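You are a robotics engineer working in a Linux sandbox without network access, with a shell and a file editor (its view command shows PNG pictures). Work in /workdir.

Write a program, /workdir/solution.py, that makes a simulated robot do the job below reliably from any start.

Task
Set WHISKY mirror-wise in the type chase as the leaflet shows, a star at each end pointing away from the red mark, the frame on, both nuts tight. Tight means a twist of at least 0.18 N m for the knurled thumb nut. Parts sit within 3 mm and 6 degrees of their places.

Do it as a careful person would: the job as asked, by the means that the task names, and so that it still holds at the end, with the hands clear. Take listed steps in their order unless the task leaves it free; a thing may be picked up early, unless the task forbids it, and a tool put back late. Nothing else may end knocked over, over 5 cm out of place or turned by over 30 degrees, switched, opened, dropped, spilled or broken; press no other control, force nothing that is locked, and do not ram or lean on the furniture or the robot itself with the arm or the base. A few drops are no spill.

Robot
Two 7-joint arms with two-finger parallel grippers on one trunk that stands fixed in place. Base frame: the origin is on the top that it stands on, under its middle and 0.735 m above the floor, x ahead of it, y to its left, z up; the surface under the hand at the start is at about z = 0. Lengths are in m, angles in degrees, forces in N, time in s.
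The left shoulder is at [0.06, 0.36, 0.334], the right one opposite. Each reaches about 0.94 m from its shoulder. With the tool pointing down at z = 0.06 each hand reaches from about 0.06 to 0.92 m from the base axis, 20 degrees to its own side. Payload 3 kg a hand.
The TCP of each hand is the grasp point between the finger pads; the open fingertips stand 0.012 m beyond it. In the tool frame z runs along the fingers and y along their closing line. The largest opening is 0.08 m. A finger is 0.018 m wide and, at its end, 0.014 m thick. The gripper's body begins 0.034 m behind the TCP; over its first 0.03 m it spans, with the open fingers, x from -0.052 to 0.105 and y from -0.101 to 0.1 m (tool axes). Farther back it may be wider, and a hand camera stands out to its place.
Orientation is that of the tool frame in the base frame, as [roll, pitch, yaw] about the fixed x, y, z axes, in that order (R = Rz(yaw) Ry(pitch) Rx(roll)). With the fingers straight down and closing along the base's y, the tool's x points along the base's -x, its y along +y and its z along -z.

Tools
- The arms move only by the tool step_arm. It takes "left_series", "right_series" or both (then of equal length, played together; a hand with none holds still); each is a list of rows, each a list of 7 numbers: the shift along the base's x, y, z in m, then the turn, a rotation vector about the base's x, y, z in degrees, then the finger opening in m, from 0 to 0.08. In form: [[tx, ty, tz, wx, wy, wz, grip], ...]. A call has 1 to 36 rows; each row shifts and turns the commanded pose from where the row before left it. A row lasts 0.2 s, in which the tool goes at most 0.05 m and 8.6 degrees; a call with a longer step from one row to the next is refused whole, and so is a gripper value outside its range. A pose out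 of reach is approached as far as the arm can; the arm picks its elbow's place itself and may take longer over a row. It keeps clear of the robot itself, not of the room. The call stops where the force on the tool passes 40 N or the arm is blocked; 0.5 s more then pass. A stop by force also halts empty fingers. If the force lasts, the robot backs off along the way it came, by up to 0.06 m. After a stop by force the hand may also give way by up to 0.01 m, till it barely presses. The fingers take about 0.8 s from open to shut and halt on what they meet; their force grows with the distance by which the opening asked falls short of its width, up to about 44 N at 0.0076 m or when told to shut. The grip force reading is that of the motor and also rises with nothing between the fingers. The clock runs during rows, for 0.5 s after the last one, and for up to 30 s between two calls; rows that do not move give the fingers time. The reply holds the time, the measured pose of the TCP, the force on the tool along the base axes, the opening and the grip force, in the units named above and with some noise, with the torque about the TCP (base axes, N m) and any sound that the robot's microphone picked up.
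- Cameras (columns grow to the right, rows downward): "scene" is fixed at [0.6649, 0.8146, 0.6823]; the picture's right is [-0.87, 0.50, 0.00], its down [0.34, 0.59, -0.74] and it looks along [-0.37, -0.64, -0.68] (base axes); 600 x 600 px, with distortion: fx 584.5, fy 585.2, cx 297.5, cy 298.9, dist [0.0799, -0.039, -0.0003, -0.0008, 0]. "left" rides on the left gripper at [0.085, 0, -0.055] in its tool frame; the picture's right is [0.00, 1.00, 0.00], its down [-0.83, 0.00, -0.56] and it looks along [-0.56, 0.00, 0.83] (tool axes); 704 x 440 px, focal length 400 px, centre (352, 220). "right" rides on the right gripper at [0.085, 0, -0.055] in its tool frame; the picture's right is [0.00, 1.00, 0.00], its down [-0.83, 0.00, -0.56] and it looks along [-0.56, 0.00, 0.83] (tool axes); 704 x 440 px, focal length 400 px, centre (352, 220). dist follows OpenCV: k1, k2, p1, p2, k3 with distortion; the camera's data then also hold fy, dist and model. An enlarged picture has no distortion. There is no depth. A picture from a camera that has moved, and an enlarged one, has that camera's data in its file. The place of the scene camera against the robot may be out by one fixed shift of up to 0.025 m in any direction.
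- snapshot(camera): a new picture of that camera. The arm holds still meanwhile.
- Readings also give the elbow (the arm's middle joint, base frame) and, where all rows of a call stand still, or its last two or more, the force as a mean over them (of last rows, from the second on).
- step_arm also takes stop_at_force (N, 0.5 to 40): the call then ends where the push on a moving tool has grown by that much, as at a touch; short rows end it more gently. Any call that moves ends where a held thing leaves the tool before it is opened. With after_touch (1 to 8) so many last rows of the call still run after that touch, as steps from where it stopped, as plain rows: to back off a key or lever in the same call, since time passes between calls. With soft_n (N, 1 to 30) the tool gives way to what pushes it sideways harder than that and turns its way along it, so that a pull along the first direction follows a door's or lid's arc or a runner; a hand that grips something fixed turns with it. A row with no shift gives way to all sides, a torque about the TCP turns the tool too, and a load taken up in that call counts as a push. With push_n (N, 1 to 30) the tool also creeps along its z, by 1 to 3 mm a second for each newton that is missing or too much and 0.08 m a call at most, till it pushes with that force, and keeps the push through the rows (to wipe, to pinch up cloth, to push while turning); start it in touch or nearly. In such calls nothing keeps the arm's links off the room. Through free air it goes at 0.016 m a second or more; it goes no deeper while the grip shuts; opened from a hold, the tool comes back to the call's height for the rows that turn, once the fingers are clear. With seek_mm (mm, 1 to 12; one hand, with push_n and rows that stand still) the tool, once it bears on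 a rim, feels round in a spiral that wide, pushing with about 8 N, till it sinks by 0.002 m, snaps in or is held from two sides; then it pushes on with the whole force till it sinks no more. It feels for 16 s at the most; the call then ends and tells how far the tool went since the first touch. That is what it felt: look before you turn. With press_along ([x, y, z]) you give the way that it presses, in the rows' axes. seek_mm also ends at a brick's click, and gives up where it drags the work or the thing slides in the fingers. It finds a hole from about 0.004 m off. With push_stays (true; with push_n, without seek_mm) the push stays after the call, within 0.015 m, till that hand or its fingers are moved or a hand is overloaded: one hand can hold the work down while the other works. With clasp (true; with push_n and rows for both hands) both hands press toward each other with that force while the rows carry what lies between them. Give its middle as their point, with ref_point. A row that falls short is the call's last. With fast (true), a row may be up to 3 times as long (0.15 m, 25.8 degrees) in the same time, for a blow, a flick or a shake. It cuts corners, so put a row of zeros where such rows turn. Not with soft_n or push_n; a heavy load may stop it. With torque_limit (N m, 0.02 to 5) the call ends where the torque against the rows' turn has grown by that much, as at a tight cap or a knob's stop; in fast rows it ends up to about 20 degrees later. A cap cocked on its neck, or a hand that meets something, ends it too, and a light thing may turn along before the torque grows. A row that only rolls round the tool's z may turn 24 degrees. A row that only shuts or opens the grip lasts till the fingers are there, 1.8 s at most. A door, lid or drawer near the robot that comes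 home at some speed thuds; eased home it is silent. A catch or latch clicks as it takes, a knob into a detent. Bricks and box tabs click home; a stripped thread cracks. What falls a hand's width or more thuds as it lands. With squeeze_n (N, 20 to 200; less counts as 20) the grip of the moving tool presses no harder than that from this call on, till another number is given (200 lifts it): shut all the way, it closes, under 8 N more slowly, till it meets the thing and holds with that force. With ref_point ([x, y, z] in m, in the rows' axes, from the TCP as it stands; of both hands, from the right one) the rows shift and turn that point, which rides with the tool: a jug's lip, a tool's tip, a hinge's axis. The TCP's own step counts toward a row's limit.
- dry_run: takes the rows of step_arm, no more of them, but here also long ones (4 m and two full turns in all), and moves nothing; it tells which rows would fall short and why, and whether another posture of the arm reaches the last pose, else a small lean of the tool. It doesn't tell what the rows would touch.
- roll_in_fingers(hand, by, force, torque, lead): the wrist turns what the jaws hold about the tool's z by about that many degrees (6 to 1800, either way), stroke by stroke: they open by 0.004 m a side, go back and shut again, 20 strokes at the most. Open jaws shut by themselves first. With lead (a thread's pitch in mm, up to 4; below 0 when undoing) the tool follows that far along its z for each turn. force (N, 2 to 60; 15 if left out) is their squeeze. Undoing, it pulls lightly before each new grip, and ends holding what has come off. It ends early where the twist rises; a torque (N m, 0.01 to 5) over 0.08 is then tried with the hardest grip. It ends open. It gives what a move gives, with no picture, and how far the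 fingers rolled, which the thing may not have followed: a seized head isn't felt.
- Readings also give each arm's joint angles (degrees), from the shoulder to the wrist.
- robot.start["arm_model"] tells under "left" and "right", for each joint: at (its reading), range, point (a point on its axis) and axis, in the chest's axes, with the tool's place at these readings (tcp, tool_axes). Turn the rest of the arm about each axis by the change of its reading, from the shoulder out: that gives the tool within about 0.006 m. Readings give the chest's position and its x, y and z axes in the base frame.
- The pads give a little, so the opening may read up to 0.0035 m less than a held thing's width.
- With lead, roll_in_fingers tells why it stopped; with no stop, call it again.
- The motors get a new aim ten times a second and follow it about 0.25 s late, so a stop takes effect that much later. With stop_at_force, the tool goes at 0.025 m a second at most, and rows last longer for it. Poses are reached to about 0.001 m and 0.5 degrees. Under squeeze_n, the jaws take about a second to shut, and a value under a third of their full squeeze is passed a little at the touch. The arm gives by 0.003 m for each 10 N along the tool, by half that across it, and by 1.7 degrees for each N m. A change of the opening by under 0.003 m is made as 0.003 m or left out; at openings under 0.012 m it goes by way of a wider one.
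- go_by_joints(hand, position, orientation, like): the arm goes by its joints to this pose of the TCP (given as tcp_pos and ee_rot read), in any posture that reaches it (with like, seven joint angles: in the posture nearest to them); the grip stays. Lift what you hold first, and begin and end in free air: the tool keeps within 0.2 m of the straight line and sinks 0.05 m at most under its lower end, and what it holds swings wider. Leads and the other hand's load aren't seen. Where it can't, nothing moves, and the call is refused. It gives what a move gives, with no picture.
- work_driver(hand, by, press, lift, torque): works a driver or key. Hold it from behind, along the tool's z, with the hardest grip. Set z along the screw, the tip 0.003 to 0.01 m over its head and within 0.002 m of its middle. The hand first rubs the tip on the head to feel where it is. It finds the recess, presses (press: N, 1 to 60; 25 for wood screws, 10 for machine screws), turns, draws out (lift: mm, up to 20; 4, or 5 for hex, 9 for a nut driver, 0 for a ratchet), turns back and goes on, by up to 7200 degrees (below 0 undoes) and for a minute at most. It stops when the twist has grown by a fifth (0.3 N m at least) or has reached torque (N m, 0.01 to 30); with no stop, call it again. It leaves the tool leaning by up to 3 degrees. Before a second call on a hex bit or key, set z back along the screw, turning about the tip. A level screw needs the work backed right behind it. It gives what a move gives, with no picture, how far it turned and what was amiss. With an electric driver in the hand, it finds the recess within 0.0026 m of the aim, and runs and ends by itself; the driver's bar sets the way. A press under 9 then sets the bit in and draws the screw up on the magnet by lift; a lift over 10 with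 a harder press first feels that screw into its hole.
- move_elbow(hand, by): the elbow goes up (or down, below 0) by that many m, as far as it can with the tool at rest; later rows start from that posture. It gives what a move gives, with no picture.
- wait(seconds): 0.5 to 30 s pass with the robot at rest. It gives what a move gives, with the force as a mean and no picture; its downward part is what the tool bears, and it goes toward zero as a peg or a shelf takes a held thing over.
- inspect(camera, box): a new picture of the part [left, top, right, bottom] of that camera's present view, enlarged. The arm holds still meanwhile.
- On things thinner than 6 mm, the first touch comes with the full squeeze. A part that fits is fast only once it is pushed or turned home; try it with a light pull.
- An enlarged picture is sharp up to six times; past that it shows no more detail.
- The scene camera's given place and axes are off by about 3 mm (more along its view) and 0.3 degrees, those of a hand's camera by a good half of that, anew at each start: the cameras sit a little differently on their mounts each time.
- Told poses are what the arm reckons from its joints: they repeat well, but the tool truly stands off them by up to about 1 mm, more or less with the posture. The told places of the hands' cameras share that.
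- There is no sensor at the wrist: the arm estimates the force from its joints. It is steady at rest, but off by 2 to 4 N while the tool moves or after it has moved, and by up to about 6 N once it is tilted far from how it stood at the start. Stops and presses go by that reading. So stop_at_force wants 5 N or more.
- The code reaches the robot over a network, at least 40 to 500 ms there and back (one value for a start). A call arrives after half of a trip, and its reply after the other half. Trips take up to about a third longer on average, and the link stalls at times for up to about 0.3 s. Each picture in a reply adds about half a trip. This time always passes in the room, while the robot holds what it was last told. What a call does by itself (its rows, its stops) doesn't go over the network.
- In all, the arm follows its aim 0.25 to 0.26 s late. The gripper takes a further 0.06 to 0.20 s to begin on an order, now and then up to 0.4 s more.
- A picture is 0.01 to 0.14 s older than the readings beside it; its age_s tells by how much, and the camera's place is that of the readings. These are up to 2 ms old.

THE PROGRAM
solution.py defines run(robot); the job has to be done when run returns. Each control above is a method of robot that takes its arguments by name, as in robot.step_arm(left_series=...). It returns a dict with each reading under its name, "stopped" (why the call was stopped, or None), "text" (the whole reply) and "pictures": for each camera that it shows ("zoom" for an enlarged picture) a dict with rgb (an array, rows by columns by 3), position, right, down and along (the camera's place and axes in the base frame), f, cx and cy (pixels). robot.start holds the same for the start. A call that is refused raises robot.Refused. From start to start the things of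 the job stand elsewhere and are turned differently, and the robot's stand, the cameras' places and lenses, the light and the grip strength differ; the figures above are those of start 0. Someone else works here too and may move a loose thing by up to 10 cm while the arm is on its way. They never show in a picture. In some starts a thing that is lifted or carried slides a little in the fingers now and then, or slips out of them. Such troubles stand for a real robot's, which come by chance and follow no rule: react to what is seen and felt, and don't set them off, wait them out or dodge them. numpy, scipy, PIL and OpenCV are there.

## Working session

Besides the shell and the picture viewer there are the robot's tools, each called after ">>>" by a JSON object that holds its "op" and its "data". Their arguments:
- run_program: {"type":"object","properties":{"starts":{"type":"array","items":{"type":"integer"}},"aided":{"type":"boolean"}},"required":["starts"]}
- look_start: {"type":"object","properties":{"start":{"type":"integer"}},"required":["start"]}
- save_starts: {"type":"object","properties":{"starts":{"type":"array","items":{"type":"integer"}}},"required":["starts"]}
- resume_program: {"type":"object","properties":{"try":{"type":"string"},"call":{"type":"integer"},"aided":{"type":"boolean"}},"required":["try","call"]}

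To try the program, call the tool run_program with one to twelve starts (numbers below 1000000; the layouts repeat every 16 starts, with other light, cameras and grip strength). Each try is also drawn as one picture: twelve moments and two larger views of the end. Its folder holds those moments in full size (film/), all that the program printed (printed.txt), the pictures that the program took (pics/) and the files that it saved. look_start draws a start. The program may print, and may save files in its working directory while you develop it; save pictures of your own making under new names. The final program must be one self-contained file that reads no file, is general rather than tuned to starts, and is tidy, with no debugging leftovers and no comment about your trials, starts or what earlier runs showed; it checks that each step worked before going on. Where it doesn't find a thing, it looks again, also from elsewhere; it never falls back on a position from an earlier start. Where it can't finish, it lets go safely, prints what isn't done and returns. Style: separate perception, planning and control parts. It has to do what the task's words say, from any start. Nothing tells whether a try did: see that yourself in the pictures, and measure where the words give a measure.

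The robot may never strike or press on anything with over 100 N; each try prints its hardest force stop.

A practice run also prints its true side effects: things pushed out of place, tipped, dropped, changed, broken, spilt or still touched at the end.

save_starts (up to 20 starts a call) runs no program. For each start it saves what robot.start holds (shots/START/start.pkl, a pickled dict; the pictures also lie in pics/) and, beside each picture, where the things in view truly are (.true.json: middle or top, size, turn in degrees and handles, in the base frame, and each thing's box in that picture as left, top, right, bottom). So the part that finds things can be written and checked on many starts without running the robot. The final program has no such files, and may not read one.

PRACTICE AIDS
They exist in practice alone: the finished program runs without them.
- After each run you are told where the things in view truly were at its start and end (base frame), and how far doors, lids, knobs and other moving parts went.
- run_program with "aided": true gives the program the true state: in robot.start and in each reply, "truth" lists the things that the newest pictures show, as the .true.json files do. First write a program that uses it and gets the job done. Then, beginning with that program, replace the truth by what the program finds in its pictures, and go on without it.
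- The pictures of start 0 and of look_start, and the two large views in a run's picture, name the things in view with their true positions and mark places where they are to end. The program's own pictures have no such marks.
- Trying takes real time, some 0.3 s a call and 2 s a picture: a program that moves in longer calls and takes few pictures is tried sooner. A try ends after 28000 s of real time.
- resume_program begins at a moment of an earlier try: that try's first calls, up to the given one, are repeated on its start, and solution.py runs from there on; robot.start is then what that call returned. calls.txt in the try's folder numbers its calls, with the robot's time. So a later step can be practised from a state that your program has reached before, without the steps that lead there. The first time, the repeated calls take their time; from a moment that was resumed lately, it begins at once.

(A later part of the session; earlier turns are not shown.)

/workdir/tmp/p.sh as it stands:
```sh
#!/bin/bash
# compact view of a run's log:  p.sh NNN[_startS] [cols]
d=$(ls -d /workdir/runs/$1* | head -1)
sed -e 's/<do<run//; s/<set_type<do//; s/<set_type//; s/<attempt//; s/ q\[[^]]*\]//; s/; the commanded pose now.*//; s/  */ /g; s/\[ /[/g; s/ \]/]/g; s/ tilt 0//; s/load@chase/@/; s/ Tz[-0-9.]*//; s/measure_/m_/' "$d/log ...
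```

>>> {"op": "run_program", "data": {"starts": [43,48,49,50,51,52,53,55,56,57,58,60], "aided": true}}

```text
start 43: the program ran to its end; ended at 1123 s after 519 calls; force stops 0; side effects: none; picture: runs/044_start43/film.png
truly, at the start (base frame, m): steel type chase middle [0.386, 0.2, 0.022], turned -134.0 degrees; brass star type middle [0.212, 0.212, 0.019], turned 27.0 degrees; brass letter y type middle [0.237, 0.339, 0.019], turned -138.0 degrees; brass letter k type middle [0.394, 0.479, 0.019], turned 102.0 degrees; brass letter s type middle [0.297, 0.284, 0.019], turned 126.0 degrees; brass letter i type middle [0.373, 0.358, 0.019], turned 106.0 degrees; brass letter h type middle [0.21, 0.29, 0.019], turned -29.0 degrees; brass letter w type middle [0.271, 0.378, 0.019], turned -38.0 degrees; brass star type middle [0.338, 0.422, 0.019], turned -171.0 degrees; orange clamp frame middle [0.525, 0.186, 0.018], turned -123.0 degrees; knurled thumb nut middle [0.326, -0.035, 0.007], turned -147.0 degrees; strap stamp leaflet middle [0.608, 0.034, 0.133], turned -135.0 degrees; frame rest middle [0.525, 0.186, 0.007], turned -123.0 degrees
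truly, at the end (base frame, m): steel type chase middle [0.385, 0.2, 0.022], turned -135.0 degrees; brass star type middle [0.324, 0.154, 0.029], turned -135.0 degrees; brass letter y type middle [0.414, 0.245, 0.029], turned -135.0 degrees; brass letter k type middle [0.399, 0.23, 0.029], turned -135.0 degrees; brass letter s type middle [0.386, 0.216, 0.029], turned -135.0 degrees; brass letter i type middle [0.375, 0.206, 0.029], turned -135.0 degrees; brass letter h type middle [0.362, 0.191, 0.029], turned 45.0 degrees; brass letter w type middle [0.343, 0.173, 0.029], turned -135.0 degrees; brass star type middle [0.429, 0.26, 0.029], turned -135.0 degrees; orange clamp frame middle [0.377, 0.207, 0.026], turned -135.0 degrees; knurled thumb nut middle [0.456, 0.288, 0.037], turned -132.0 degrees; knurled thumb nut middle [0.298, 0.127, 0.037], turned 178.0 degrees
Setback: the fingers did not get the star.
Done: the line is set, the frame is on and both nuts are tight.

start 48: the program ran to its end; ended at 1121 s after 590 calls; force stops 0; side effects: none; picture: runs/044_start48/film.png
truly, at the start (base frame, m): steel type chase middle [0.4, 0.236, 0.022], turned -135.0 degrees; brass star type middle [0.216, 0.296, 0.019], turned -71.0 degrees; brass letter y type middle [0.117, 0.186, 0.019], turned 133.0 degrees; brass letter k type middle [0.464, 0.443, 0.019], turned 121.0 degrees; brass letter s type middle [0.276, 0.395, 0.019], turned -97.0 degrees; brass letter i type middle [0.388, 0.353, 0.019], turned -64.0 degrees; brass letter h type middle [0.256, 0.22, 0.019], turned 142.0 degrees; brass letter w type middle [0.305, 0.305, 0.019], turned -180.0 degrees; brass star type middle [0.423, 0.412, 0.019], turned -149.0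 degrees; orange clamp frame middle [0.493, 0.205, 0.018], turned -135.0 degrees; knurled thumb nut middle [0.314, 0.041, 0.007], turned -155.0 degrees; knurled thumb nut middle [0.209, 0.161, 0.007], turned 80.0 degrees; strap stamp leaflet middle [0.595, 0.035, 0.133], turned -142.0 degrees; frame rest middle [0.493, 0.205, 0.007], turned -135.0 degrees
truly, at the end (base frame, m): steel type chase middle [0.399, 0.234, 0.022], turned -135.0 degrees; brass star type middle [0.339, 0.188, 0.029], turned -135.0 degrees; brass letter y type middle [0.429, 0.279, 0.029], turned -135.0 degrees; brass letter k type middle [0.414, 0.264, 0.029], turned -135.0 degrees; brass letter s type middle [0.4, 0.25, 0.029], turned -135.0 degrees; brass letter i type middle [0.389, 0.239, 0.029], turned 45.0 degrees; brass letter h type middle [0.376, 0.225, 0.029], turned -135.0 degrees; brass letter w type middle [0.357, 0.206, 0.029], turned -135.0 degrees; brass star type middle [0.444, 0.295, 0.029], turned -134.0 degrees; orange clamp frame middle [0.392, 0.241, 0.026], turned -135.0 degrees; knurled thumb nut middle [0.471, 0.322, 0.037], turned 177.0 degrees; knurled thumb nut middle [0.312, 0.161, 0.037], turned 89.0 degrees
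Setback: the H is not where it was.
Done: the line is set, the frame is on and both nuts are tight.

start 49: the program ran to its end; ended at 968 s after 473 calls; force stops 0; side effects: none; picture: runs/044_start49/film.png
truly, at the start (base frame, m): steel type chase middle [0.466, 0.295, 0.022], turned -135.0 degrees; brass star type middle [0.276, 0.34, 0.019], turned -99.0 degrees; brass letter y type middle [0.29, 0.236, 0.019], turned -129.0 degrees; brass letter k type middle [0.66, 0.487, 0.019], turned -132.0 degrees; brass letter s type middle [0.381, 0.332, 0.019], turned 126.0 degrees; brass letter i type middle [0.485, 0.523, 0.019], turned 15.0 degrees; brass letter h type middle [0.285, 0.177, 0.019], turned -56.0 degrees; brass letter w type middle [0.405, 0.398, 0.019], turned -29.0 degrees; brass star type middle [0.5, 0.438, 0.019], turned 162.0 degrees; orange clamp frame middle [0.604, 0.272, 0.018], turned -136.0 degrees; knurled thumb nut middle [0.352, 0.174, 0.007], turned -46.0 degrees; knurled thumb nut middle [0.356, 0.109, 0.007], turned -162.0 degrees; strap stamp leaflet middle [0.701, 0.123, 0.133], turned -131.0 degrees; frame rest middle [0.604, 0.272, 0.007], turned -136.0 degrees; small carton of rivets middle [0.543, -0.178, 0.025], turned -131.0 degrees
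truly, at the end (base frame, m): steel type chase middle [0.464, 0.295, 0.022], turned -134.0 degrees; brass star type middle [0.404, 0.249, 0.029], turned -135.0 degrees; brass letter y type middle [0.493, 0.34, 0.029], turned -135.0 degrees; brass letter k type middle [0.478, 0.325, 0.029], turned -135.0 degrees; brass letter s type middle [0.465, 0.312, 0.029], turned -135.0 degrees; brass letter i type middle [0.454, 0.301, 0.029], turned -135.0 degrees; brass letter h type middle [0.44, 0.287, 0.029], turned 45.0 degrees; brass letter w type middle [0.422, 0.268, 0.029], turned -135.0 degrees; brass star type middle [0.508, 0.356, 0.029], turned -134.0 degrees; orange clamp frame middle [0.457, 0.303, 0.026], turned 45.0 degrees; knurled thumb nut middle [0.377, 0.222, 0.037], turned -18.0 degrees; knurled thumb nut middle [0.535, 0.384, 0.037], turned 48.0 degrees
Done: the line is set, the frame is on and both nuts are tight.

start 50: the program ran to its end; ended at 1142 s after 523 calls; force stops 0; side effects: none; picture: runs/044_start50/film.png
truly, at the start (base frame, m): steel type chase middle [0.395, 0.224, 0.022], turned -135.0 degrees; brass star type middle [0.333, 0.262, 0.019], turned -145.0 degrees; brass letter y type middle [0.192, 0.146, 0.019], turned 129.0 degrees; brass letter k type middle [0.405, 0.38, 0.019], turned -121.0 degrees; brass letter s type middle [0.271, 0.205, 0.019], turned -42.0 degrees; brass letter i type middle [0.34, 0.356, 0.019], turned 105.0 degrees; brass letter h type middle [0.187, 0.287, 0.019], turned -78.0 degrees; brass letter w type middle [0.269, 0.288, 0.019], turned -41.0 degrees; brass star type middle [0.521, 0.442, 0.019], turned -47.0 degrees; orange clamp frame middle [0.505, 0.155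, 0.018], turned -128.0 degrees; knurled thumb nut middle [0.318, 0.007, 0.007], turned 13.0 degrees; knurled thumb nut middle [0.35, 0.043, 0.007], turned 134.0 degrees; strap stamp leaflet middle [0.634, 0.035, 0.133], turned -132.0 degrees; frame rest middle [0.505, 0.155, 0.007], turned -128.0 degrees; small carton of rivets middle [0.472, -0.249, 0.025], turned -131.0 degrees; small carton of burrs middle [0.417, -0.304, 0.033], turned -136.0 degrees
truly, at the end (base frame, m): steel type chase middle [0.396, 0.224, 0.022], turned -135.0 degrees; brass star type middle [0.441, 0.285, 0.029], turned -135.0 degrees; brass letter y type middle [0.426, 0.269, 0.029], turned -135.0 degrees; brass letter k type middle [0.411, 0.254, 0.029], turned -135.0 degrees; brass letter s type middle [0.397, 0.241, 0.029], turned 45.0 degrees; brass letter i type middle [0.386, 0.229, 0.029], turned -135.0 degrees; brass letter h type middle [0.373, 0.216, 0.029], turned -135.0 degrees; brass letter w type middle [0.354, 0.197, 0.029], turned -135.0 degrees; brass star type middle [0.336, 0.178, 0.029], turned -135.0 degrees; orange clamp frame middle [0.389, 0.231, 0.026], turned 45.0 degrees; knurled thumb nut middle [0.468, 0.312, 0.037], turned -32.0 degrees; knurled thumb nut middle [0.309, 0.151, 0.037], turned -72.0 degrees
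Done: the line is set, the frame is on and both nuts are tight.

start 51: the program ran to its end; ended at 958 s after 472 calls; force stops 0; side effects: none; picture: runs/044_start51/film.png
truly, at the start (base frame, m): steel type chase middle [0.423, 0.307, 0.022], turned -130.0 degrees; brass star type middle [0.321, 0.325, 0.019], turned 4.0 degrees; brass letter y type middle [0.228, 0.418, 0.019], turned -82.0 degrees; brass letter k type middle [0.585, 0.524, 0.019], turned 146.0 degrees; brass letter s type middle [0.395, 0.402, 0.019], turned 66.0 degrees; brass letter i type middle [0.457, 0.476, 0.019], turned -123.0 degrees; brass letter h type middle [0.328, 0.078, 0.019], turned -61.0 degrees; brass letter w type middle [0.398, 0.483, 0.019], turned 51.0 degrees; brass star type middle [0.526, 0.556, 0.019], turned 90.0 degrees; orange clamp frame middle [0.602, 0.298, 0.018], turned -118.0 degrees; knurled thumb nut middle [0.477, 0.168, 0.007], turned 47.0 degrees; knurled thumb nut middle [0.385, 0.044, 0.007], turned -171.0 degrees; strap stamp leaflet middle [0.705, 0.103, 0.133], turned -137.0 degrees; small carton of rivets middle [0.543, -0.178, 0.025], turned -131.0 degrees; frame rest middle [0.602, 0.298, 0.007], turned -118.0 degrees; small carton of burrs middle [0.488, -0.234, 0.033], turned -136.0 degrees
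truly, at the end (base frame, m): steel type chase middle [0.424, 0.307, 0.022], turned -130.0 degrees; brass star type middle [0.368, 0.256, 0.029], turned -130.0 degrees; brass letter y type middle [0.449, 0.355, 0.029], turned -130.0 degrees; brass letter k type middle [0.436, 0.338, 0.029], turned -130.0 degrees; brass letter s type middle [0.424, 0.323, 0.029], turned 50.0 degrees; brass letter i type middle [0.414, 0.311, 0.029], turned -130.0 degrees; brass letter h type middle [0.402, 0.296, 0.029], turned -130.0 degrees; brass letter w type middle [0.384, 0.276, 0.029], turned -130.0 degrees; brass star type middle [0.464, 0.372, 0.029], turned -130.0 degrees; orange clamp frame middle [0.416, 0.313, 0.026], turned 50.0 degrees; knurled thumb nut middle [0.343, 0.227, 0.037], turned -167.0 degrees; knurled thumb nut middle [0.488, 0.401, 0.037], turned -23.0 degrees
Done: the line is set, the frame is on and both nuts are tight.

start 52: the program ran to its end; ended at 1242 s after 603 calls; force stops 0; side effects: none; picture: runs/044_start52/film.png
truly, at the start (base frame, m): steel type chase middle [0.423, 0.26, 0.022], turned -138.0 degrees; brass star type middle [0.269, 0.26, 0.019], turned 14.0 degrees; brass letter y type middle [0.189, 0.287, 0.019], turned 105.0 degrees; brass letter k type middle [0.446, 0.406, 0.019], turned 171.0 degrees; brass letter s type middle [0.253, 0.407, 0.019], turned 65.0 degrees; brass letter i type middle [0.229, 0.363, 0.019], turned -24.0 degrees; brass letter h type middle [0.118, 0.206, 0.019], turned -152.0 degrees; brass letter w type middle [0.37, 0.435, 0.019], turned 45.0 degrees; brass star type middle [0.327, 0.529, 0.019], turned -173.0 degrees; orange clamp frame middle [0.497, 0.177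, 0.018], turned -139.0 degrees; knurled thumb nut middle [0.356, 0.071, 0.007], turned 9.0 degrees; strap stamp leaflet middle [0.602, 0.008, 0.133], turned -137.0 degrees; frame rest middle [0.497, 0.177, 0.007], turned -139.0 degrees
truly, at the end (base frame, m): steel type chase middle [0.421, 0.261, 0.022], turned -138.0 degrees; brass star type middle [0.358, 0.219, 0.029], turned -138.0 degrees; brass letter y type middle [0.453, 0.304, 0.029], turned -138.0 degrees; brass letter k type middle [0.437, 0.291, 0.029], turned -138.0 degrees; brass letter s type middle [0.423, 0.277, 0.029], turned 42.0 degrees; brass letter i type middle [0.412, 0.267, 0.029], turned 42.0 degrees; brass letter h type middle [0.397, 0.254, 0.029], turned -138.0 degrees; brass letter w type middle [0.378, 0.236, 0.029], turned -138.0 degrees; brass star type middle [0.469, 0.319, 0.029], turned -138.0 degrees; orange clamp frame middle [0.414, 0.268, 0.026], turned 42.0 degrees; knurled thumb nut middle [0.498, 0.345, 0.037], turned 144.0 degrees; knurled thumb nut middle [0.33, 0.194, 0.037], turned 118.0 degrees
Done: the line is set, the frame is on and both nuts are tight.

start 53: the program ran to its end; ended at 1103 s after 776 calls; force stops 0; side effects: none; picture: runs/044_start53/film.png
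truly, at the start (base frame, m): steel type chase middle [0.394, 0.231, 0.022], turned -129.0 degrees; brass star type middle [0.21, 0.196, 0.019], turned -165.0 degrees; brass letter y type middle [0.231, 0.1, 0.019], turned 129.0 degrees; brass letter k type middle [0.278, 0.506, 0.019], turned 114.0 degrees; brass letter s type middle [0.312, 0.3, 0.019], turned -69.0 degrees; brass letter i type middle [0.475, 0.397, 0.019], turned -139.0 degrees; brass letter h type middle [0.108, 0.216, 0.019], turned 81.0 degrees; brass letter w type middle [0.355, 0.329, 0.019], turned 87.0 degrees; brass star type middle [0.272, 0.406, 0.019], turned 30.0 degrees; orange clamp frame middle [0.559, 0.231, 0.018], turned -130.0 degrees; knurled thumb nut middle [0.375, 0.081, 0.007], turned 133.0 degrees; knurled thumb nut middle [0.356, 0.027, 0.007], turned -39.0 degrees; strap stamp leaflet middle [0.631, 0.032, 0.133], turned -130.0 degrees; frame rest middle [0.559, 0.231, 0.007], turned -130.0 degrees; small carton of rivets middle [0.472, -0.249, 0.025], turned -131.0 degrees; small carton of burrs middle [0.417, -0.304, 0.033], turned -136.0 degrees
truly, at the end (base frame, m): steel type chase middle [0.393, 0.231, 0.022], turned -129.0 degrees; brass star type middle [0.338, 0.179, 0.029], turned -129.0 degrees; brass letter y type middle [0.417, 0.279, 0.029], turned -129.0 degrees; brass letter k type middle [0.404, 0.262, 0.029], turned -129.0 degrees; brass letter s type middle [0.392, 0.247, 0.029], turned 51.0 degrees; brass letter i type middle [0.383, 0.235, 0.029], turned 51.0 degrees; brass letter h type middle [0.371, 0.22, 0.029], turned -129.0 degrees; brass letter w type middle [0.354, 0.199, 0.029], turned -129.0 degrees; brass star type middle [0.431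, 0.296, 0.029], turned -129.0 degrees; orange clamp frame middle [0.384, 0.237, 0.026], turned 51.0 degrees; knurled thumb nut middle [0.314, 0.149, 0.037], turned -42.0 degrees; knurled thumb nut middle [0.455, 0.326, 0.037], turned -63.0 degrees
Setback: the star slipped out of the fingers.
Done: the line is set, the frame is on and both nuts are tight.

start 55: the program ran to its end; ended at 1317 s after 667 calls; force stops 0; side effects: none; picture: runs/044_start55/film.png
truly, at the start (base frame, m): steel type chase middle [0.484, 0.301, 0.022], turned -133.0 degrees; brass star type middle [0.307, 0.194, 0.019], turned -88.0 degrees; brass letter y type middle [0.199, 0.315, 0.019], turned 43.0 degrees; brass letter k type middle [0.468, 0.549, 0.019], turned 112.0 degrees; brass letter s type middle [0.342, 0.351, 0.019], turned 10.0 degrees; brass letter i type middle [0.41, 0.4, 0.019], turned 67.0 degrees; brass letter h type middle [0.228, 0.211, 0.019], turned -133.0 degrees; brass letter w type middle [0.371, 0.437, 0.019], turned -61.0 degrees; brass star type middle [0.434, 0.444, 0.019], turned 98.0 degrees; orange clamp frame middle [0.573, 0.246, 0.018], turned -139.0 degrees; knurled thumb nut middle [0.44, 0.046, 0.007], turned 154.0 degrees; knurled thumb nut middle [0.372, 0.118, 0.007], turned -29.0 degrees; strap stamp leaflet middle [0.671, 0.076, 0.133], turned -132.0 degrees; frame rest middle [0.573, 0.246, 0.007], turned -139.0 degrees; small carton of rivets middle [0.543, -0.178, 0.025], turned -131.0 degrees; small carton of burrs middle [0.488, -0.234, 0.033], turned -136.0 degrees
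truly, at the end (base frame, m): steel type chase middle [0.486, 0.303, 0.022], turned -134.0 degrees; brass star type middle [0.426, 0.257, 0.029], turned -134.0 degrees; brass letter y type middle [0.514, 0.348, 0.029], turned -134.0 degrees; brass letter k type middle [0.5, 0.333, 0.029], turned -134.0 degrees; brass letter s type middle [0.487, 0.319, 0.029], turned 46.0 degrees; brass letter i type middle [0.476, 0.308, 0.029], turned -134.0 degrees; brass letter h type middle [0.463, 0.294, 0.029], turned 46.0 degrees; brass letter w type middle [0.444, 0.275, 0.029], turned -134.0 degrees; brass star type middle [0.53, 0.364, 0.029], turned -134.0 degrees; orange clamp frame middle [0.479, 0.311, 0.026], turned 45.0 degrees; knurled thumb nut middle [0.557, 0.392, 0.037], turned -98.0 degrees; knurled thumb nut middle [0.399, 0.23, 0.037], turned 146.0 degrees
Setback: the I slipped out of the fingers.
Setback: the fingers did not get the Y.
Setback: the frame slipped out of the fingers.
Setback: the nut is not on its stud.
Done: the line is set, the frame is on and both nuts are tight.

start 56: the program ran to its end; ended at 1207 s after 538 calls; force stops 0; side effects: none; picture: runs/044_start56/film.png
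truly, at the start (base frame, m): steel type chase middle [0.331, 0.161, 0.022], turned -136.0 degrees; brass star type middle [0.216, 0.228, 0.019], turned -102.0 degrees; brass letter y type middle [0.12, 0.136, 0.019], turned 54.0 degrees; brass letter k type middle [0.364, 0.319, 0.019], turned -28.0 degrees; brass letter s type middle [0.255, 0.194, 0.019], turned 136.0 degrees; brass letter i type middle [0.405, 0.366, 0.019], turned -121.0 degrees; brass letter h type middle [0.148, -0.072, 0.019], turned -121.0 degrees; brass letter w type middle [0.3, 0.261, 0.019], turned -54.0 degrees; orange clamp frame middle [0.471, 0.103, 0.018], turned -132.0 degrees; knurled thumb nut middle [0.293, -0.03, 0.007], turned -1.0 degrees; knurled thumb nut middle [0.206, -0.101, 0.007], turned -68.0 degrees; strap stamp leaflet middle [0.601, -0.005, 0.133], turned -135.0 degrees; frame rest middle [0.471, 0.103, 0.007], turned -132.0 degrees
truly, at the end (base frame, m): steel type chase middle [0.329, 0.162, 0.022], turned -136.0 degrees; brass star type middle [0.268, 0.117, 0.029], turned -136.0 degrees; brass letter y type middle [0.36, 0.206, 0.029], turned -136.0 degrees; brass letter k type middle [0.345, 0.191, 0.029], turned -136.0 degrees; brass letter s type middle [0.331, 0.178, 0.029], turned -136.0 degrees; brass letter i type middle [0.32, 0.167, 0.029], turned 44.0 degrees; brass letter h type middle [0.306, 0.154, 0.029], turned 44.0 degrees; brass letter w type middle [0.286, 0.135, 0.029], turned -136.0 degrees; brass star type middle [0.376, 0.222, 0.029], turned -136.0 degrees; orange clamp frame middle [0.322, 0.169, 0.026], turned -137.0 degrees; knurled thumb nut middle [0.24, 0.091, 0.037], turned -168.0 degrees; knurled thumb nut middle [0.404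, 0.248, 0.037], turned -80.0 degrees
Setback: the nut is not where it was.
Done: the line is set, the frame is on and both nuts are tight.

start 57: the program ran to its end; ended at 1160 s after 545 calls; force stops 0; side effects: none; picture: runs/044_start57/film.png
truly, at the start (base frame, m): steel type chase middle [0.359, 0.189, 0.022], turned -135.0 degrees; brass letter k type middle [0.4, 0.407, 0.019], turned 68.0 degrees; brass letter s type middle [0.252, 0.318, 0.019], turned 73.0 degrees; brass letter i type middle [0.311, 0.395, 0.019], turned -12.0 degrees; brass letter h type middle [0.222, 0.051, 0.019], turned -43.0 degrees; brass letter w type middle [0.282, 0.274, 0.019], turned -25.0 degrees; brass star type middle [0.303, 0.474, 0.019], turned 79.0 degrees; orange clamp frame middle [0.481, 0.171, 0.018], turned -132.0 degrees; knurled thumb nut middle [0.356, 0.064, 0.007], turned -146.0 degrees; knurled thumb nut middle [0.322, -0.053, 0.007], turned 108.0 degrees; strap stamp leaflet middle [0.601, 0.035, 0.133], turned -140.0 degrees; frame rest middle [0.481, 0.171, 0.007], turned -132.0 degrees
truly, at the end (base frame, m): steel type chase middle [0.359, 0.189, 0.022], turned -135.0 degrees; brass star type middle [0.298, 0.143, 0.029], turned -135.0 degrees; brass letter y type middle [0.388, 0.234, 0.029], turned -135.0 degrees; brass letter k type middle [0.373, 0.219, 0.029], turned -135.0 degrees; brass letter s type middle [0.36, 0.205, 0.029], turned -135.0 degrees; brass letter i type middle [0.349, 0.194, 0.029], turned 45.0 degrees; brass letter h type middle [0.335, 0.18, 0.029], turned 45.0 degrees; brass letter w type middle [0.316, 0.162, 0.029], turned -135.0 degrees; brass star type middle [0.404, 0.25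, 0.029], turned -135.0 degrees; orange clamp frame middle [0.352, 0.196, 0.026], turned 45.0 degrees; knurled thumb nut middle [0.271, 0.117, 0.037], turned -61.0 degrees; knurled thumb nut middle [0.431, 0.277, 0.037], turned -41.0 degrees
Done: the line is set, the frame is on and both nuts are tight.

start 58: the program ran to its end; ended at 1003 s after 474 calls; force stops 0; side effects: none; picture: runs/044_start58/film.png
truly, at the start (base frame, m): steel type chase middle [0.414, 0.23, 0.022], turned -133.0 degrees; brass star type middle [0.279, 0.381, 0.019], turned -140.0 degrees; brass letter y type middle [0.273, 0.22, 0.019], turned 42.0 degrees; brass letter k type middle [0.516, 0.378, 0.019], turned -84.0 degrees; brass letter s type middle [0.251, 0.273, 0.019], turned 135.0 degrees; brass letter i type middle [0.353, 0.348, 0.019], turned -125.0 degrees; brass letter h type middle [0.248, 0.071, 0.019], turned -85.0 degrees; brass letter w type middle [0.332, 0.279, 0.019], turned -154.0 degrees; brass star type middle [0.352, 0.405, 0.019], turned 32.0 degrees; orange clamp frame middle [0.502, 0.18, 0.018], turned -135.0 degrees; knurled thumb nut middle [0.357, 0.058, 0.007], turned 154.0 degrees; knurled thumb nut middle [0.311, -0.019, 0.007], turned 163.0 degrees; strap stamp leaflet middle [0.617, 0.038, 0.133], turned -128.0 degrees; frame rest middle [0.502, 0.18, 0.007], turned -135.0 degrees
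truly, at the end (base frame, m): steel type chase middle [0.414, 0.231, 0.022], turned -133.0 degrees; brass star type middle [0.355, 0.183, 0.029], turned -133.0 degrees; brass letter y type middle [0.442, 0.277, 0.029], turned -133.0 degrees; brass letter k type middle [0.427, 0.261, 0.029], turned -133.0 degrees; brass letter s type middle [0.414, 0.247, 0.029], turned -133.0 degrees; brass letter i type middle [0.404, 0.235, 0.029], turned 47.0 degrees; brass letter h type middle [0.391, 0.221, 0.029], turned -133.0 degrees; brass letter w type middle [0.372, 0.202, 0.029], turned -133.0 degrees; brass star type middle [0.457, 0.293, 0.029], turned -133.0 degrees; orange clamp frame middle [0.406, 0.237, 0.026], turned 47.0 degrees; knurled thumb nut middle [0.329, 0.155, 0.037], turned -5.0 degrees; knurled thumb nut middle [0.482, 0.321, 0.037], turned 164.0 degrees
Done: the line is set, the frame is on and both nuts are tight.

start 60: the program ran to its end; ended at 1224 s after 544 calls; force stops 0; side effects: none; picture: runs/044_start60/film.png
truly, at the start (base frame, m): steel type chase middle [0.381, 0.245, 0.022], turned -135.0 degrees; brass star type middle [0.272, 0.289, 0.019], turned 27.0 degrees; brass letter y type middle [0.258, 0.237, 0.019], turned -40.0 degrees; brass letter k type middle [0.539, 0.387, 0.019], turned 114.0 degrees; brass letter i type middle [0.361, 0.372, 0.019], turned -102.0 degrees; brass letter h type middle [0.256, 0.119, 0.019], turned 30.0 degrees; brass letter w type middle [0.343, 0.318, 0.019], turned -159.0 degrees; brass star type middle [0.351, 0.479, 0.019], turned -105.0 degrees; orange clamp frame middle [0.56, 0.26, 0.018], turned -121.0 degrees; knurled thumb nut middle [0.344, 0.027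, 0.007], turned 150.0 degrees; knurled thumb nut middle [0.174, 0.116, 0.007], turned 176.0 degrees; strap stamp leaflet middle [0.639, 0.074, 0.133], turned -132.0 degrees; frame rest middle [0.56, 0.26, 0.007], turned -121.0 degrees
truly, at the end (base frame, m): steel type chase middle [0.378, 0.246, 0.022], turned -135.0 degrees; brass star type middle [0.318, 0.2, 0.029], turned -135.0 degrees; brass letter y type middle [0.408, 0.29, 0.029], turned -135.0 degrees; brass letter k type middle [0.393, 0.276, 0.029], turned -135.0 degrees; brass letter s type middle [0.38, 0.262, 0.029], turned -135.0 degrees; brass letter i type middle [0.369, 0.251, 0.029], turned 45.0 degrees; brass letter h type middle [0.355, 0.237, 0.029], turned -135.0 degrees; brass letter w type middle [0.336, 0.218, 0.029], turned -135.0 degrees; brass star type middle [0.424, 0.307, 0.029], turned -135.0 degrees; orange clamp frame middle [0.371, 0.253, 0.026], turned 45.0 degrees; knurled thumb nut middle [0.45, 0.333, 0.037], turned 101.0 degrees; knurled thumb nut middle [0.291, 0.173, 0.037], turned -134.0 degrees
Setback: the S slipped out of the fingers.
Done: the line is set, the frame is on and both nuts are tight.
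```

```bash
cd /workdir; cp -r src src_v7; tmp/p.sh 044_start55 200 | grep -B16 -A22 "not on its stud" | cut -c1-190; grep -c DRY runs/044_*/log.txt
```

```text
 fit151 nut m_member<face_nut<run_nut_down move [2.19 -0.03 -1.09 -0.06 1.15 0.] support [0.78 0.76 0.83 0.49 0.49 0.] truth -0.3 -1.7 0.2 yaw -4.7
#584 1114s l feel_to<face_nut<run_nut_down n3 [557.7 394.2 49.4] h46.5 p-0.2 F[-0.1, -1.0, 1.6] w33.6 
#585 1116s l regrip<run_nut_down<tighten_nut n5 [555.7 394.7 49.2] h86.6 p-0.4 F[-5.7, 2.1, 1.4] w26.0 
#586 1118s l twist<run_nut_down<tighten_nut n6 [557.9 392.1 48.9] h5.8 p-0.3 F[-0.5, -4.2, -0.3] w26.0 
#587 1121s l regrip<run_nut_down<tighten_nut n7 [556.1 394. 49.5] h86.7 p-0.3 F[-7.8, -1.6, 1.0] w26.2 
#588 1123s l twist<run_nut_down<tighten_nut n6 [558.1 392.3 49.4] h6.6 p-0.3 F[-1.2, -5.9, 0.6] w26.2 
#589 1127s l regrip<run_nut_down<tighten_nut n7 [556.4 394.3 50.] h86.6 p-0.4 F[-3.8, 0.3, 2.4] w25.6 
#590 1128s l twist<run_nut_down<tighten_nut n6 [558.9 392. 49.7] h6.0 p-0.5 F[3.0, -4.9, 0.5] w25.6 
#591 1132s l regrip<run_nut_down<tighten_nut n7 [556.7 394.4 49.7] h87.1 p-0.2 F[-4.0, -1.2, 2.8] w25.8 
#592 1135s l twist<run_nut_down<tighten_nut n6 [559.2 392.1 49.6] h6.5 p-0.5 F[4.9, -5.1, 0.7] w25.8 
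#593 1138s l regrip<run_nut_down<tighten_nut n7 [557. 394.1 49.6] h87.1 p-0.2 F[-4.6, -0.7, 1.0] w26.2 
#594 1140s l twist<run_nut_down<tighten_nut n6 [559.2 391.9 49.6] h6.6 p-0.4 F[3.8, -3.9, 1.7] w26.2 
#595 1142s l open<run_nut_down<tighten_nut n1 [559.3 391.9 49.6] h6.4 p-0.4 F[0.2, 0.3, 1.6] w34.2 
#596 1144s l follow<face_nut<run_nut_down n9 [557.7 393.9 50.1] h46.9 p0.0 F[-2.4, -0.1, 1.1] w34.2 
 fit152 chase m_chase<face_nut<run_nut_down move [-3.5 0.67 -0.23 0. 0. -0.45] support [0.12 0.9 0.76 0.55 0.84 0.87] truth -6.3 0.3 -0.2 yaw -0.2
 fit153 nut m_member<face_nut<run_nut_down move [-0.2 0.03 1.29 0.04 0.18 0.] support [0.39 0.22 0.33 0.18 0.33 0.] truth 3.6 -5.0 2.4 yaw -6.2
PRINT Setback: the nut is not on its stud.
#598 1145s l open<recover n1 [557.7 393.9 50.1] h46.8 p0.0 F[-2.3, -0.1, 1.1] w42.2 
#599 1147s l lift<recover n6 [557.6 394.3 99.5] h46.8 p0.0 F[-0.7, -1.3, 0.2] w42.2 
#601 1151s l follow<go_by<travel n15 [439.5 209.5 395.3] h-44.9 p0.1 F[-1.5, -0.3, 0.7] w80.0 
#604 1154s l follow<go_by<travel n8 [288.4 121.8 356.8] h-45.1 p33.9 F[-1.0, 1.4, -1.4] w80.0 
#610 1159s l follow<go_by<travel n8 [407.9 242.4 356.6] h-45.1 p33.9 F[-1.9, 0.4, -0.1] w80.0 
#616 1164s l follow<go_by<travel n8 [528.3 361.8 357.2] h-44.9 p34.2 F[-2.7, -0.5, 0.2] w80.0 
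 fit154 chase confirm<locate_fixtures<survey move [6.1 0.46 0. 0. -0. 0.16] support [0.46 0.68 0.46 0.68 0.44 0.7] truth -0.2 0.7 0.0 yaw -0.0
 seen chase 0.84 [478.76 310.33 0. -0. 0. -134.] truth -0.2 0.7 0.0 yaw -0.0
 seen leaflet 0.88 [602. 146.82 -0. 0. 0. -132.24] truth -6.5 -2.2 -0.0 yaw -0.2
#622 1172s l follow<go_by<travel n16 [557.5 391.6 100.4] h46.2 p0.0 F[-0.8, -1.4, 1.5] w34.0 
#623 1174s l follow<face_nut<run_nut_down n3 [557.5 391.6 100.5] h46.1 p0.0 F[-0.8, -1.4, 1.5] w34.0 
 fit155 chase m_chase<face_nut<run_nut_down move [-0.17 -0.4 -0.19 -0. 0. -0.12] support [0.67 0.9 0.73 0.72 0.82 0.91] truth -0.4 0.3 -0.2 yaw -0.1
 fit156 nut m_member<face_nut<run_nut_down move [0.36 -0.01 -0.26 -0.07 0.69 0.] support [0.74 0.73 0.76 0.48 0.51 0.] truth -0.4 0.0 0.9 yaw -6.1
#626 1186s l feel_to<face_nut<run_nut_down n53 [557.7 391.3 49.5] h46.2 p0.0 F[-0.6, -0.2, 0.3] w34.0 
#627 1188s l regrip<run_nut_down<tighten_nut n5 [556.8 391.8 48.6] h85.8 p0.2 F[-4.0, -0.4, 1.0] w25.6 
#628 1191s l twist<run_nut_down<tighten_nut n11 [557.2 391.5 48.3] h5.9 p0.0 F[-0.3, -0.1, 0.1] w25.6 
#629 1196s l regrip<run_nut_down<tighten_nut n14 [556.9 392. 49.1] h86.2 p0.0 F[-3.3, -0.4, 2.8] w25.8 
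#630 1199s l twist<run_nut_down<tighten_nut n11 [557.7 391.6 48.9] h6.1 p0.0 F[-1.5, -0.3, 4.5] w25.8 
#631 1203s l regrip<run_nut_down<tighten_nut n14 [557.1 391.4 49.4] h86.6 p-0.1 F[-5.5, -1.6, 0.9] w26.2 
#632 1206s l twist<run_nut_down<tighten_nut n11 [557. 391.5 49.2] h6.3 p0.1 F[-3.9, -0.3, 4.5] w26.2 
#633 1210s l regrip<run_nut_down<tighten_nut n13 [557.2 391.7 49.5] h86.4 p0.0 F[-5.4, -1.6, 1.3] w25.6 
#634 1213s l twist<run_nut_down<tighten_nut n11 [557.4 391.6 49.3] h6.2 p0.0 F[-1.0, -0.7, 3.6] w25.6 
runs/044_start43/log.txt:0
runs/044_start48/log.txt:60
runs/044_start49/log.txt:0
runs/044_start50/log.txt:0
runs/044_start51/log.txt:0
runs/044_start52/log.txt:64
runs/044_start53/log.txt:228
runs/044_start55/log.txt:0
runs/044_start56/log.txt:0
runs/044_start57/log.txt:48
runs/044_start58/log.txt:0
runs/044_start60/log.txt:0
```

```bash
cd /workdir; tmp/p.sh 044_start55 200 | grep -B75 "not on its stud" | grep -v "twist<run\|regrip<run" | head -48 | cut -c1-170; tmp/p.sh 044_start53 230 | grep -v "^ " | awk '/DRY/{n++; if(n%40==1)print; next} {if(p)print; p=0}' | head -12
```

```text
 fit136 chase m_chase<face_nut<tighten_nut move [0.04 -0.11 -0.28 -0. 0. -0.01] support [0.76 0.91 0.72 0.53 0.72 0.94] truth -0.2 0.7 -0.3 yaw -0.4
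 fit137 nut m_member<face_nut<tighten_nut move [0.09 0.07 -0.68 -0.06 0.33 -0.] support [0.71 0.68 0.75 0.44 0.42 0.] truth -0.8 -0.5 0.6 yaw 4.6
#530 984s l feel_to<face_nut<tighten_nut n3 [398.5 226.4 47.] h-133.4 p-0.0 F[-1.9, -0.8, 1.9] w40.5 
#531 986s l lift<tighten_nut n6 [399.1 226.2 99.6] h-133.4 p-0.0 F[-1.0, -0.4, 0.2] w40.5 
#533 996s l follow<go_by<travel n13 [441.2 44.7 99.6] h-60.1 p-0.1 F[-1.4, -0.5, 0.7] w44.5 
 fit138 nut m_upright<take<take_any move [0.3 -0.04 0. -0. 0. -0.] support [0.66 0.39 0.65 0.24 0.42 0.] truth -1.1 0.3 0.0 yaw -4.0
#535 998s l follow<take<take_any n4 [440.2 44.9 70.2] h-60.2 p-0.1 F[-1.9, -0.4, -0.1] w44.5 
#536 1002s l feel_to<take<take_any n13 [441.3 44.8 15.9] h-59.7 p0.4 F[-0.8, -0.4, 1.4] w44.5 
#537 1003s l shut<take<take_any n2 [441.3 44.8 16.] h-59.7 p0.4 F[-0.7, -0.3, 1.8] w25.8 
#538 1005s l lift<take<take_any n8 [441.4 45. 98.8] h-59.6 p0.4 F[-1.0, -1.6, 0.6] w25.8 @ [215.43 155.07 83. -0. -0.4 -106.22] 
#540 1010s l follow<go_by<travel n17 [554.4 390.5 100.5] h46.2 p0.0 F[-1.2, -0.6, 0.0] w25.8 @ [-113.27 -0.02 84.7 -0.2 -0. -0.42] 
 fit139 nut m_load<aim<put_on_nut move [0.9 0.21 0.4 -0. 0.67 0.] support [0.79 0.78 0.84 0.52 0.51 0.] truth 0.1 0.9 1.1 yaw -3.8 tilt 1
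 fit140 chase m_chase<aim<put_on_nut move [-0.33 -0.31 -0.36 -0. -0. -0.02] support [0.62 0.89 0.68 0.75 0.71 0.9] truth -0.5 0.4 -0.4 yaw -0.4
#542 1012s l feel_to<put_on_nut<fit n8 [554.9 391.5 74.4] h46.7 p0.4 F[-0.8, -0.4, 1.5] w25.8 @ [-113.01 0.22 59.01 0.1 0.27 0.1] 
 fit141 nut m_load<aim<put_on_nut move [-0.16 0.18 0.18 -0. 0.03 0.] support [0.77 0.79 0.83 0.52 0.5 0.] truth 0.3 0.7 0.2 yaw -4.3
 fit142 chase m_chase<aim<put_on_nut move [-0.04 0.01 -0.26 0. -0. 0.01] support [0.62 0.9 0.72 0.75 0.76 0.91] truth -0.6 0.4 -0.3 yaw -0.4
#544 1014s l feel_to<put_on_nut<fit n6 [554.1 392.6 59.1] h46.7 p0.8 F[-1.6, -0.9, 0.9] w25.8 @ [-113.27 -1. 43.89 -0.2 -0.1 0.08] 
#545 1016s l settle<put_on_nut<fit n5 [555.1 391.5 59.3] h46.7 p0.8 F[-1.3, -0.7, 0.9] w25.8 @ [-113.16 0.48 44.09 -0.2 -0.1 0.08] 
#546 1017s l settle<put_on_nut<fit n5 [554.1 391.4 59.] h46.6 p0.4 F[-1.4, -0.4, 0.8] w25.8 @ [-112.51 -0.1 43.78 0.1 0.3 -0.02] 
#547 1020s l feel_to<put_on_nut<fit n13 [554.3 391.4 52.4] h46.6 p0.9 F[-1.2, -0.2, 1.9] w25.8 @ [-112.51 0.04 37.19 0.1 -0.2 -0.02] stopped in row 9 (left hand): the for
 fit143 nut m_load<put_on_nut<fit move [-0.03 -0.52 -0.12 -0. 0.5 -0.] support [0.76 0.81 0.83 0.54 0.48 0.] truth 0.1 0.6 1.1 yaw -4.4
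#549 1022s l twist<put_on_nut<fit n6 [554.5 391. 52.4] h6.7 p0.9 F[-1.0, -3.6, 1.3] w25.8 @ [-112.66 -0.61 37.07 0.2 0.3 -39.91] 
#550 1023s l open<put_on_nut<fit n1 [554.6 392. 52.3] h6.7 p0.9 F[-0.9, -1.3, 1.2] w33.8 
#551 1026s l follow<face_nut<put_on_nut n9 [554.7 391.5 52.3] h46.4 p-0.2 F[-1.2, -0.6, 0.2] w33.8 
 fit144 chase m_chase<face_nut<put_on_nut move [-3.32 -0.06 -0.23 0. 0. 0.05] support [0.13 0.85 0.57 0.36 0.62 0.78] truth -3.9 0.3 -0.2 yaw -0.3
 fit145 nut m_member<face_nut<put_on_nut move [2.41 -0.03 -1.02 -0.03 1.44 -0.] support [0.76 0.7 0.82 0.45 0.47 0.] truth -1.7 0.7 0.1 yaw 5.7
#553 1027s l feel_to<face_nut<put_on_nut n5 [556.2 393.3 51.9] h46.9 p-0.2 F[-0.6, -1.5, 0.2] w33.8 
#554 1029s l follow<face_nut<run_nut_down n3 [556. 393.2 51.7] h46.9 p0.2 F[-1.3, -0.3, -0.2] w33.8 
 fit146 chase m_chase<face_nut<run_nut_down move [-1.98 -0.16 -0.12 -0. 0. -0.01] support [0.13 0.92 0.77 0.58 0.85 0.89] truth -5.9 0.2 -0.1 yaw -0.3
 fit147 nut m_member<face_nut<run_nut_down move [3.37 -0.05 -0.68 0.15 2.32 -0.] support [0.7 0.54 0.76 0.37 0.43 0.] truth -2.7 0.4 -0.5 yaw 5.7
#556 1030s l feel_to<face_nut<run_nut_down n5 [558. 395.1 51.7] h46.4 p0.1 F[-0.1, -0.4, 1.7] w33.8 
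#567 1069s l open<run_nut_down<tighten_nut n1 [558.9 392.6 50.6] h6.0 p-0.0 F[-1.8, -1.0, 0.6] w34.0 
#568 1071s l follow<face_nut<run_nut_down n9 [557.9 395.2 50.8] h46.9 p0.4 F[-0.3, -1.0, 0.3] w34.0 
 fit148 chase m_chase<face_nut<run_nut_down move [-0. -0.63 -0.24 0. 0. -0.22] support [0. 0.92 0.79 0.58 0.86 0.92] truth -3.7 0.2 -0.2 yaw -0.6
 fit149 nut m_member<face_nut<run_nut_down move [2.98 -0.04 -0.15 -0.06 1.31 -0.] support [0.81 0.76 0.86 0.49 0.53 0.] truth -1.4 -0.8 0.2 yaw 0.4
#570 1073s l feel_to<face_nut<run_nut_down n3 [557.8 395.2 50.7] h46.8 p-0.3 F[-1.7, -1.8, 1.3] w34.0 
#581 1110s l open<run_nut_down<tighten_nut n1 [558.1 392.6 50.9] h6.3 p-0.2 F[-0.6, -1.5, 1.1] w33.6 
#582 1112s l follow<face_nut<run_nut_down n9 [557.6 395.3 50.6] h46.8 p0.2 F[-0.6, -1.6, 1.4] w33.6 
 fit150 chase m_chase<face_nut<run_nut_down move [0. 0.19 -0.15 -0. 0. -0.15] support [0. 0.91 0.78 0.57 0.85 0.92] truth -3.5 0.3 -0.1 yaw 0.3
 fit151 nut m_member<face_nut<run_nut_down move [2.19 -0.03 -1.09 -0.06 1.15 0.] support [0.78 0.76 0.83 0.49 0.49 0.] truth -0.3 -1.7 0.2 yaw -4.7
#584 1114s l feel_to<face_nut<run_nut_down n3 [557.7 394.2 49.4] h46.5 p-0.2 F[-0.1, -1.0, 1.6] w33.6 
#595 1142s l open<run_nut_down<tighten_nut n1 [559.3 391.9 49.6] h6.4 p-0.4 F[0.2, 0.3, 1.6] w34.2 
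#596 1144s l follow<face_nut<run_nut_down n9 [557.7 393.9 50.1] h46.9 p0.0 F[-2.4, -0.1, 1.1] w34.2 
 fit152 chase m_chase<face_nut<run_nut_down move [-3.5 0.67 -0.23 0. 0. -0.45] support [0.12 0.9 0.76 0.55 0.84 0.87] truth -6.3 0.3 -0.2 yaw -0.2
 fit153 nut m_member<face_nut<run_nut_down move [-0.2 0.03 1.29 0.04 0.18 0.] support [0.39 0.22 0.33 0.18 0.33 0.] truth 3.6 -5.0 2.4 yaw -6.2
PRINT Setback: the nut is not on its stud.
#231 DRY 17 right hand would fall short: row 11, 12, 13, 14, 15, 16, 17 (row 11: the arm would meet the other arm; short by 0.008 m and 1.0 degrees; another posture of the arm reaches the last pose)
#271 DRY 17 right hand would fall short: row 15, 16, 17 (row 15: the arm would meet the other arm; short by 0.058 m and 0.0 degrees; another posture of the arm reaches the last pose)
#311 DRY 17 right hand would fall short: row 15, 16, 17 (row 15: the arm would meet the other arm; short by 0.058 m and 0.0 degrees; no clear posture reaches the last pose from here; it does with the tool turned by [30.0, 4.0, 0.0
#392 DRY 17 right hand would fall short: row 15, 16 (row 15: the arm would meet the other arm; short by 0.035 m and 0.0 degrees; another posture of the arm reaches the last pose)
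#432 DRY 17 right hand would fall short: row 15, 16 (row 15: the arm would meet the other arm; short by 0.035 m and 0.0 degrees; another posture of the arm reaches the last pose)
#472 DRY 17 right hand would fall short: row 15, 16 (row 15: the arm would meet the other arm; short by 0.031 m and 0.0 degrees; another posture of the arm reaches the last pose)
```

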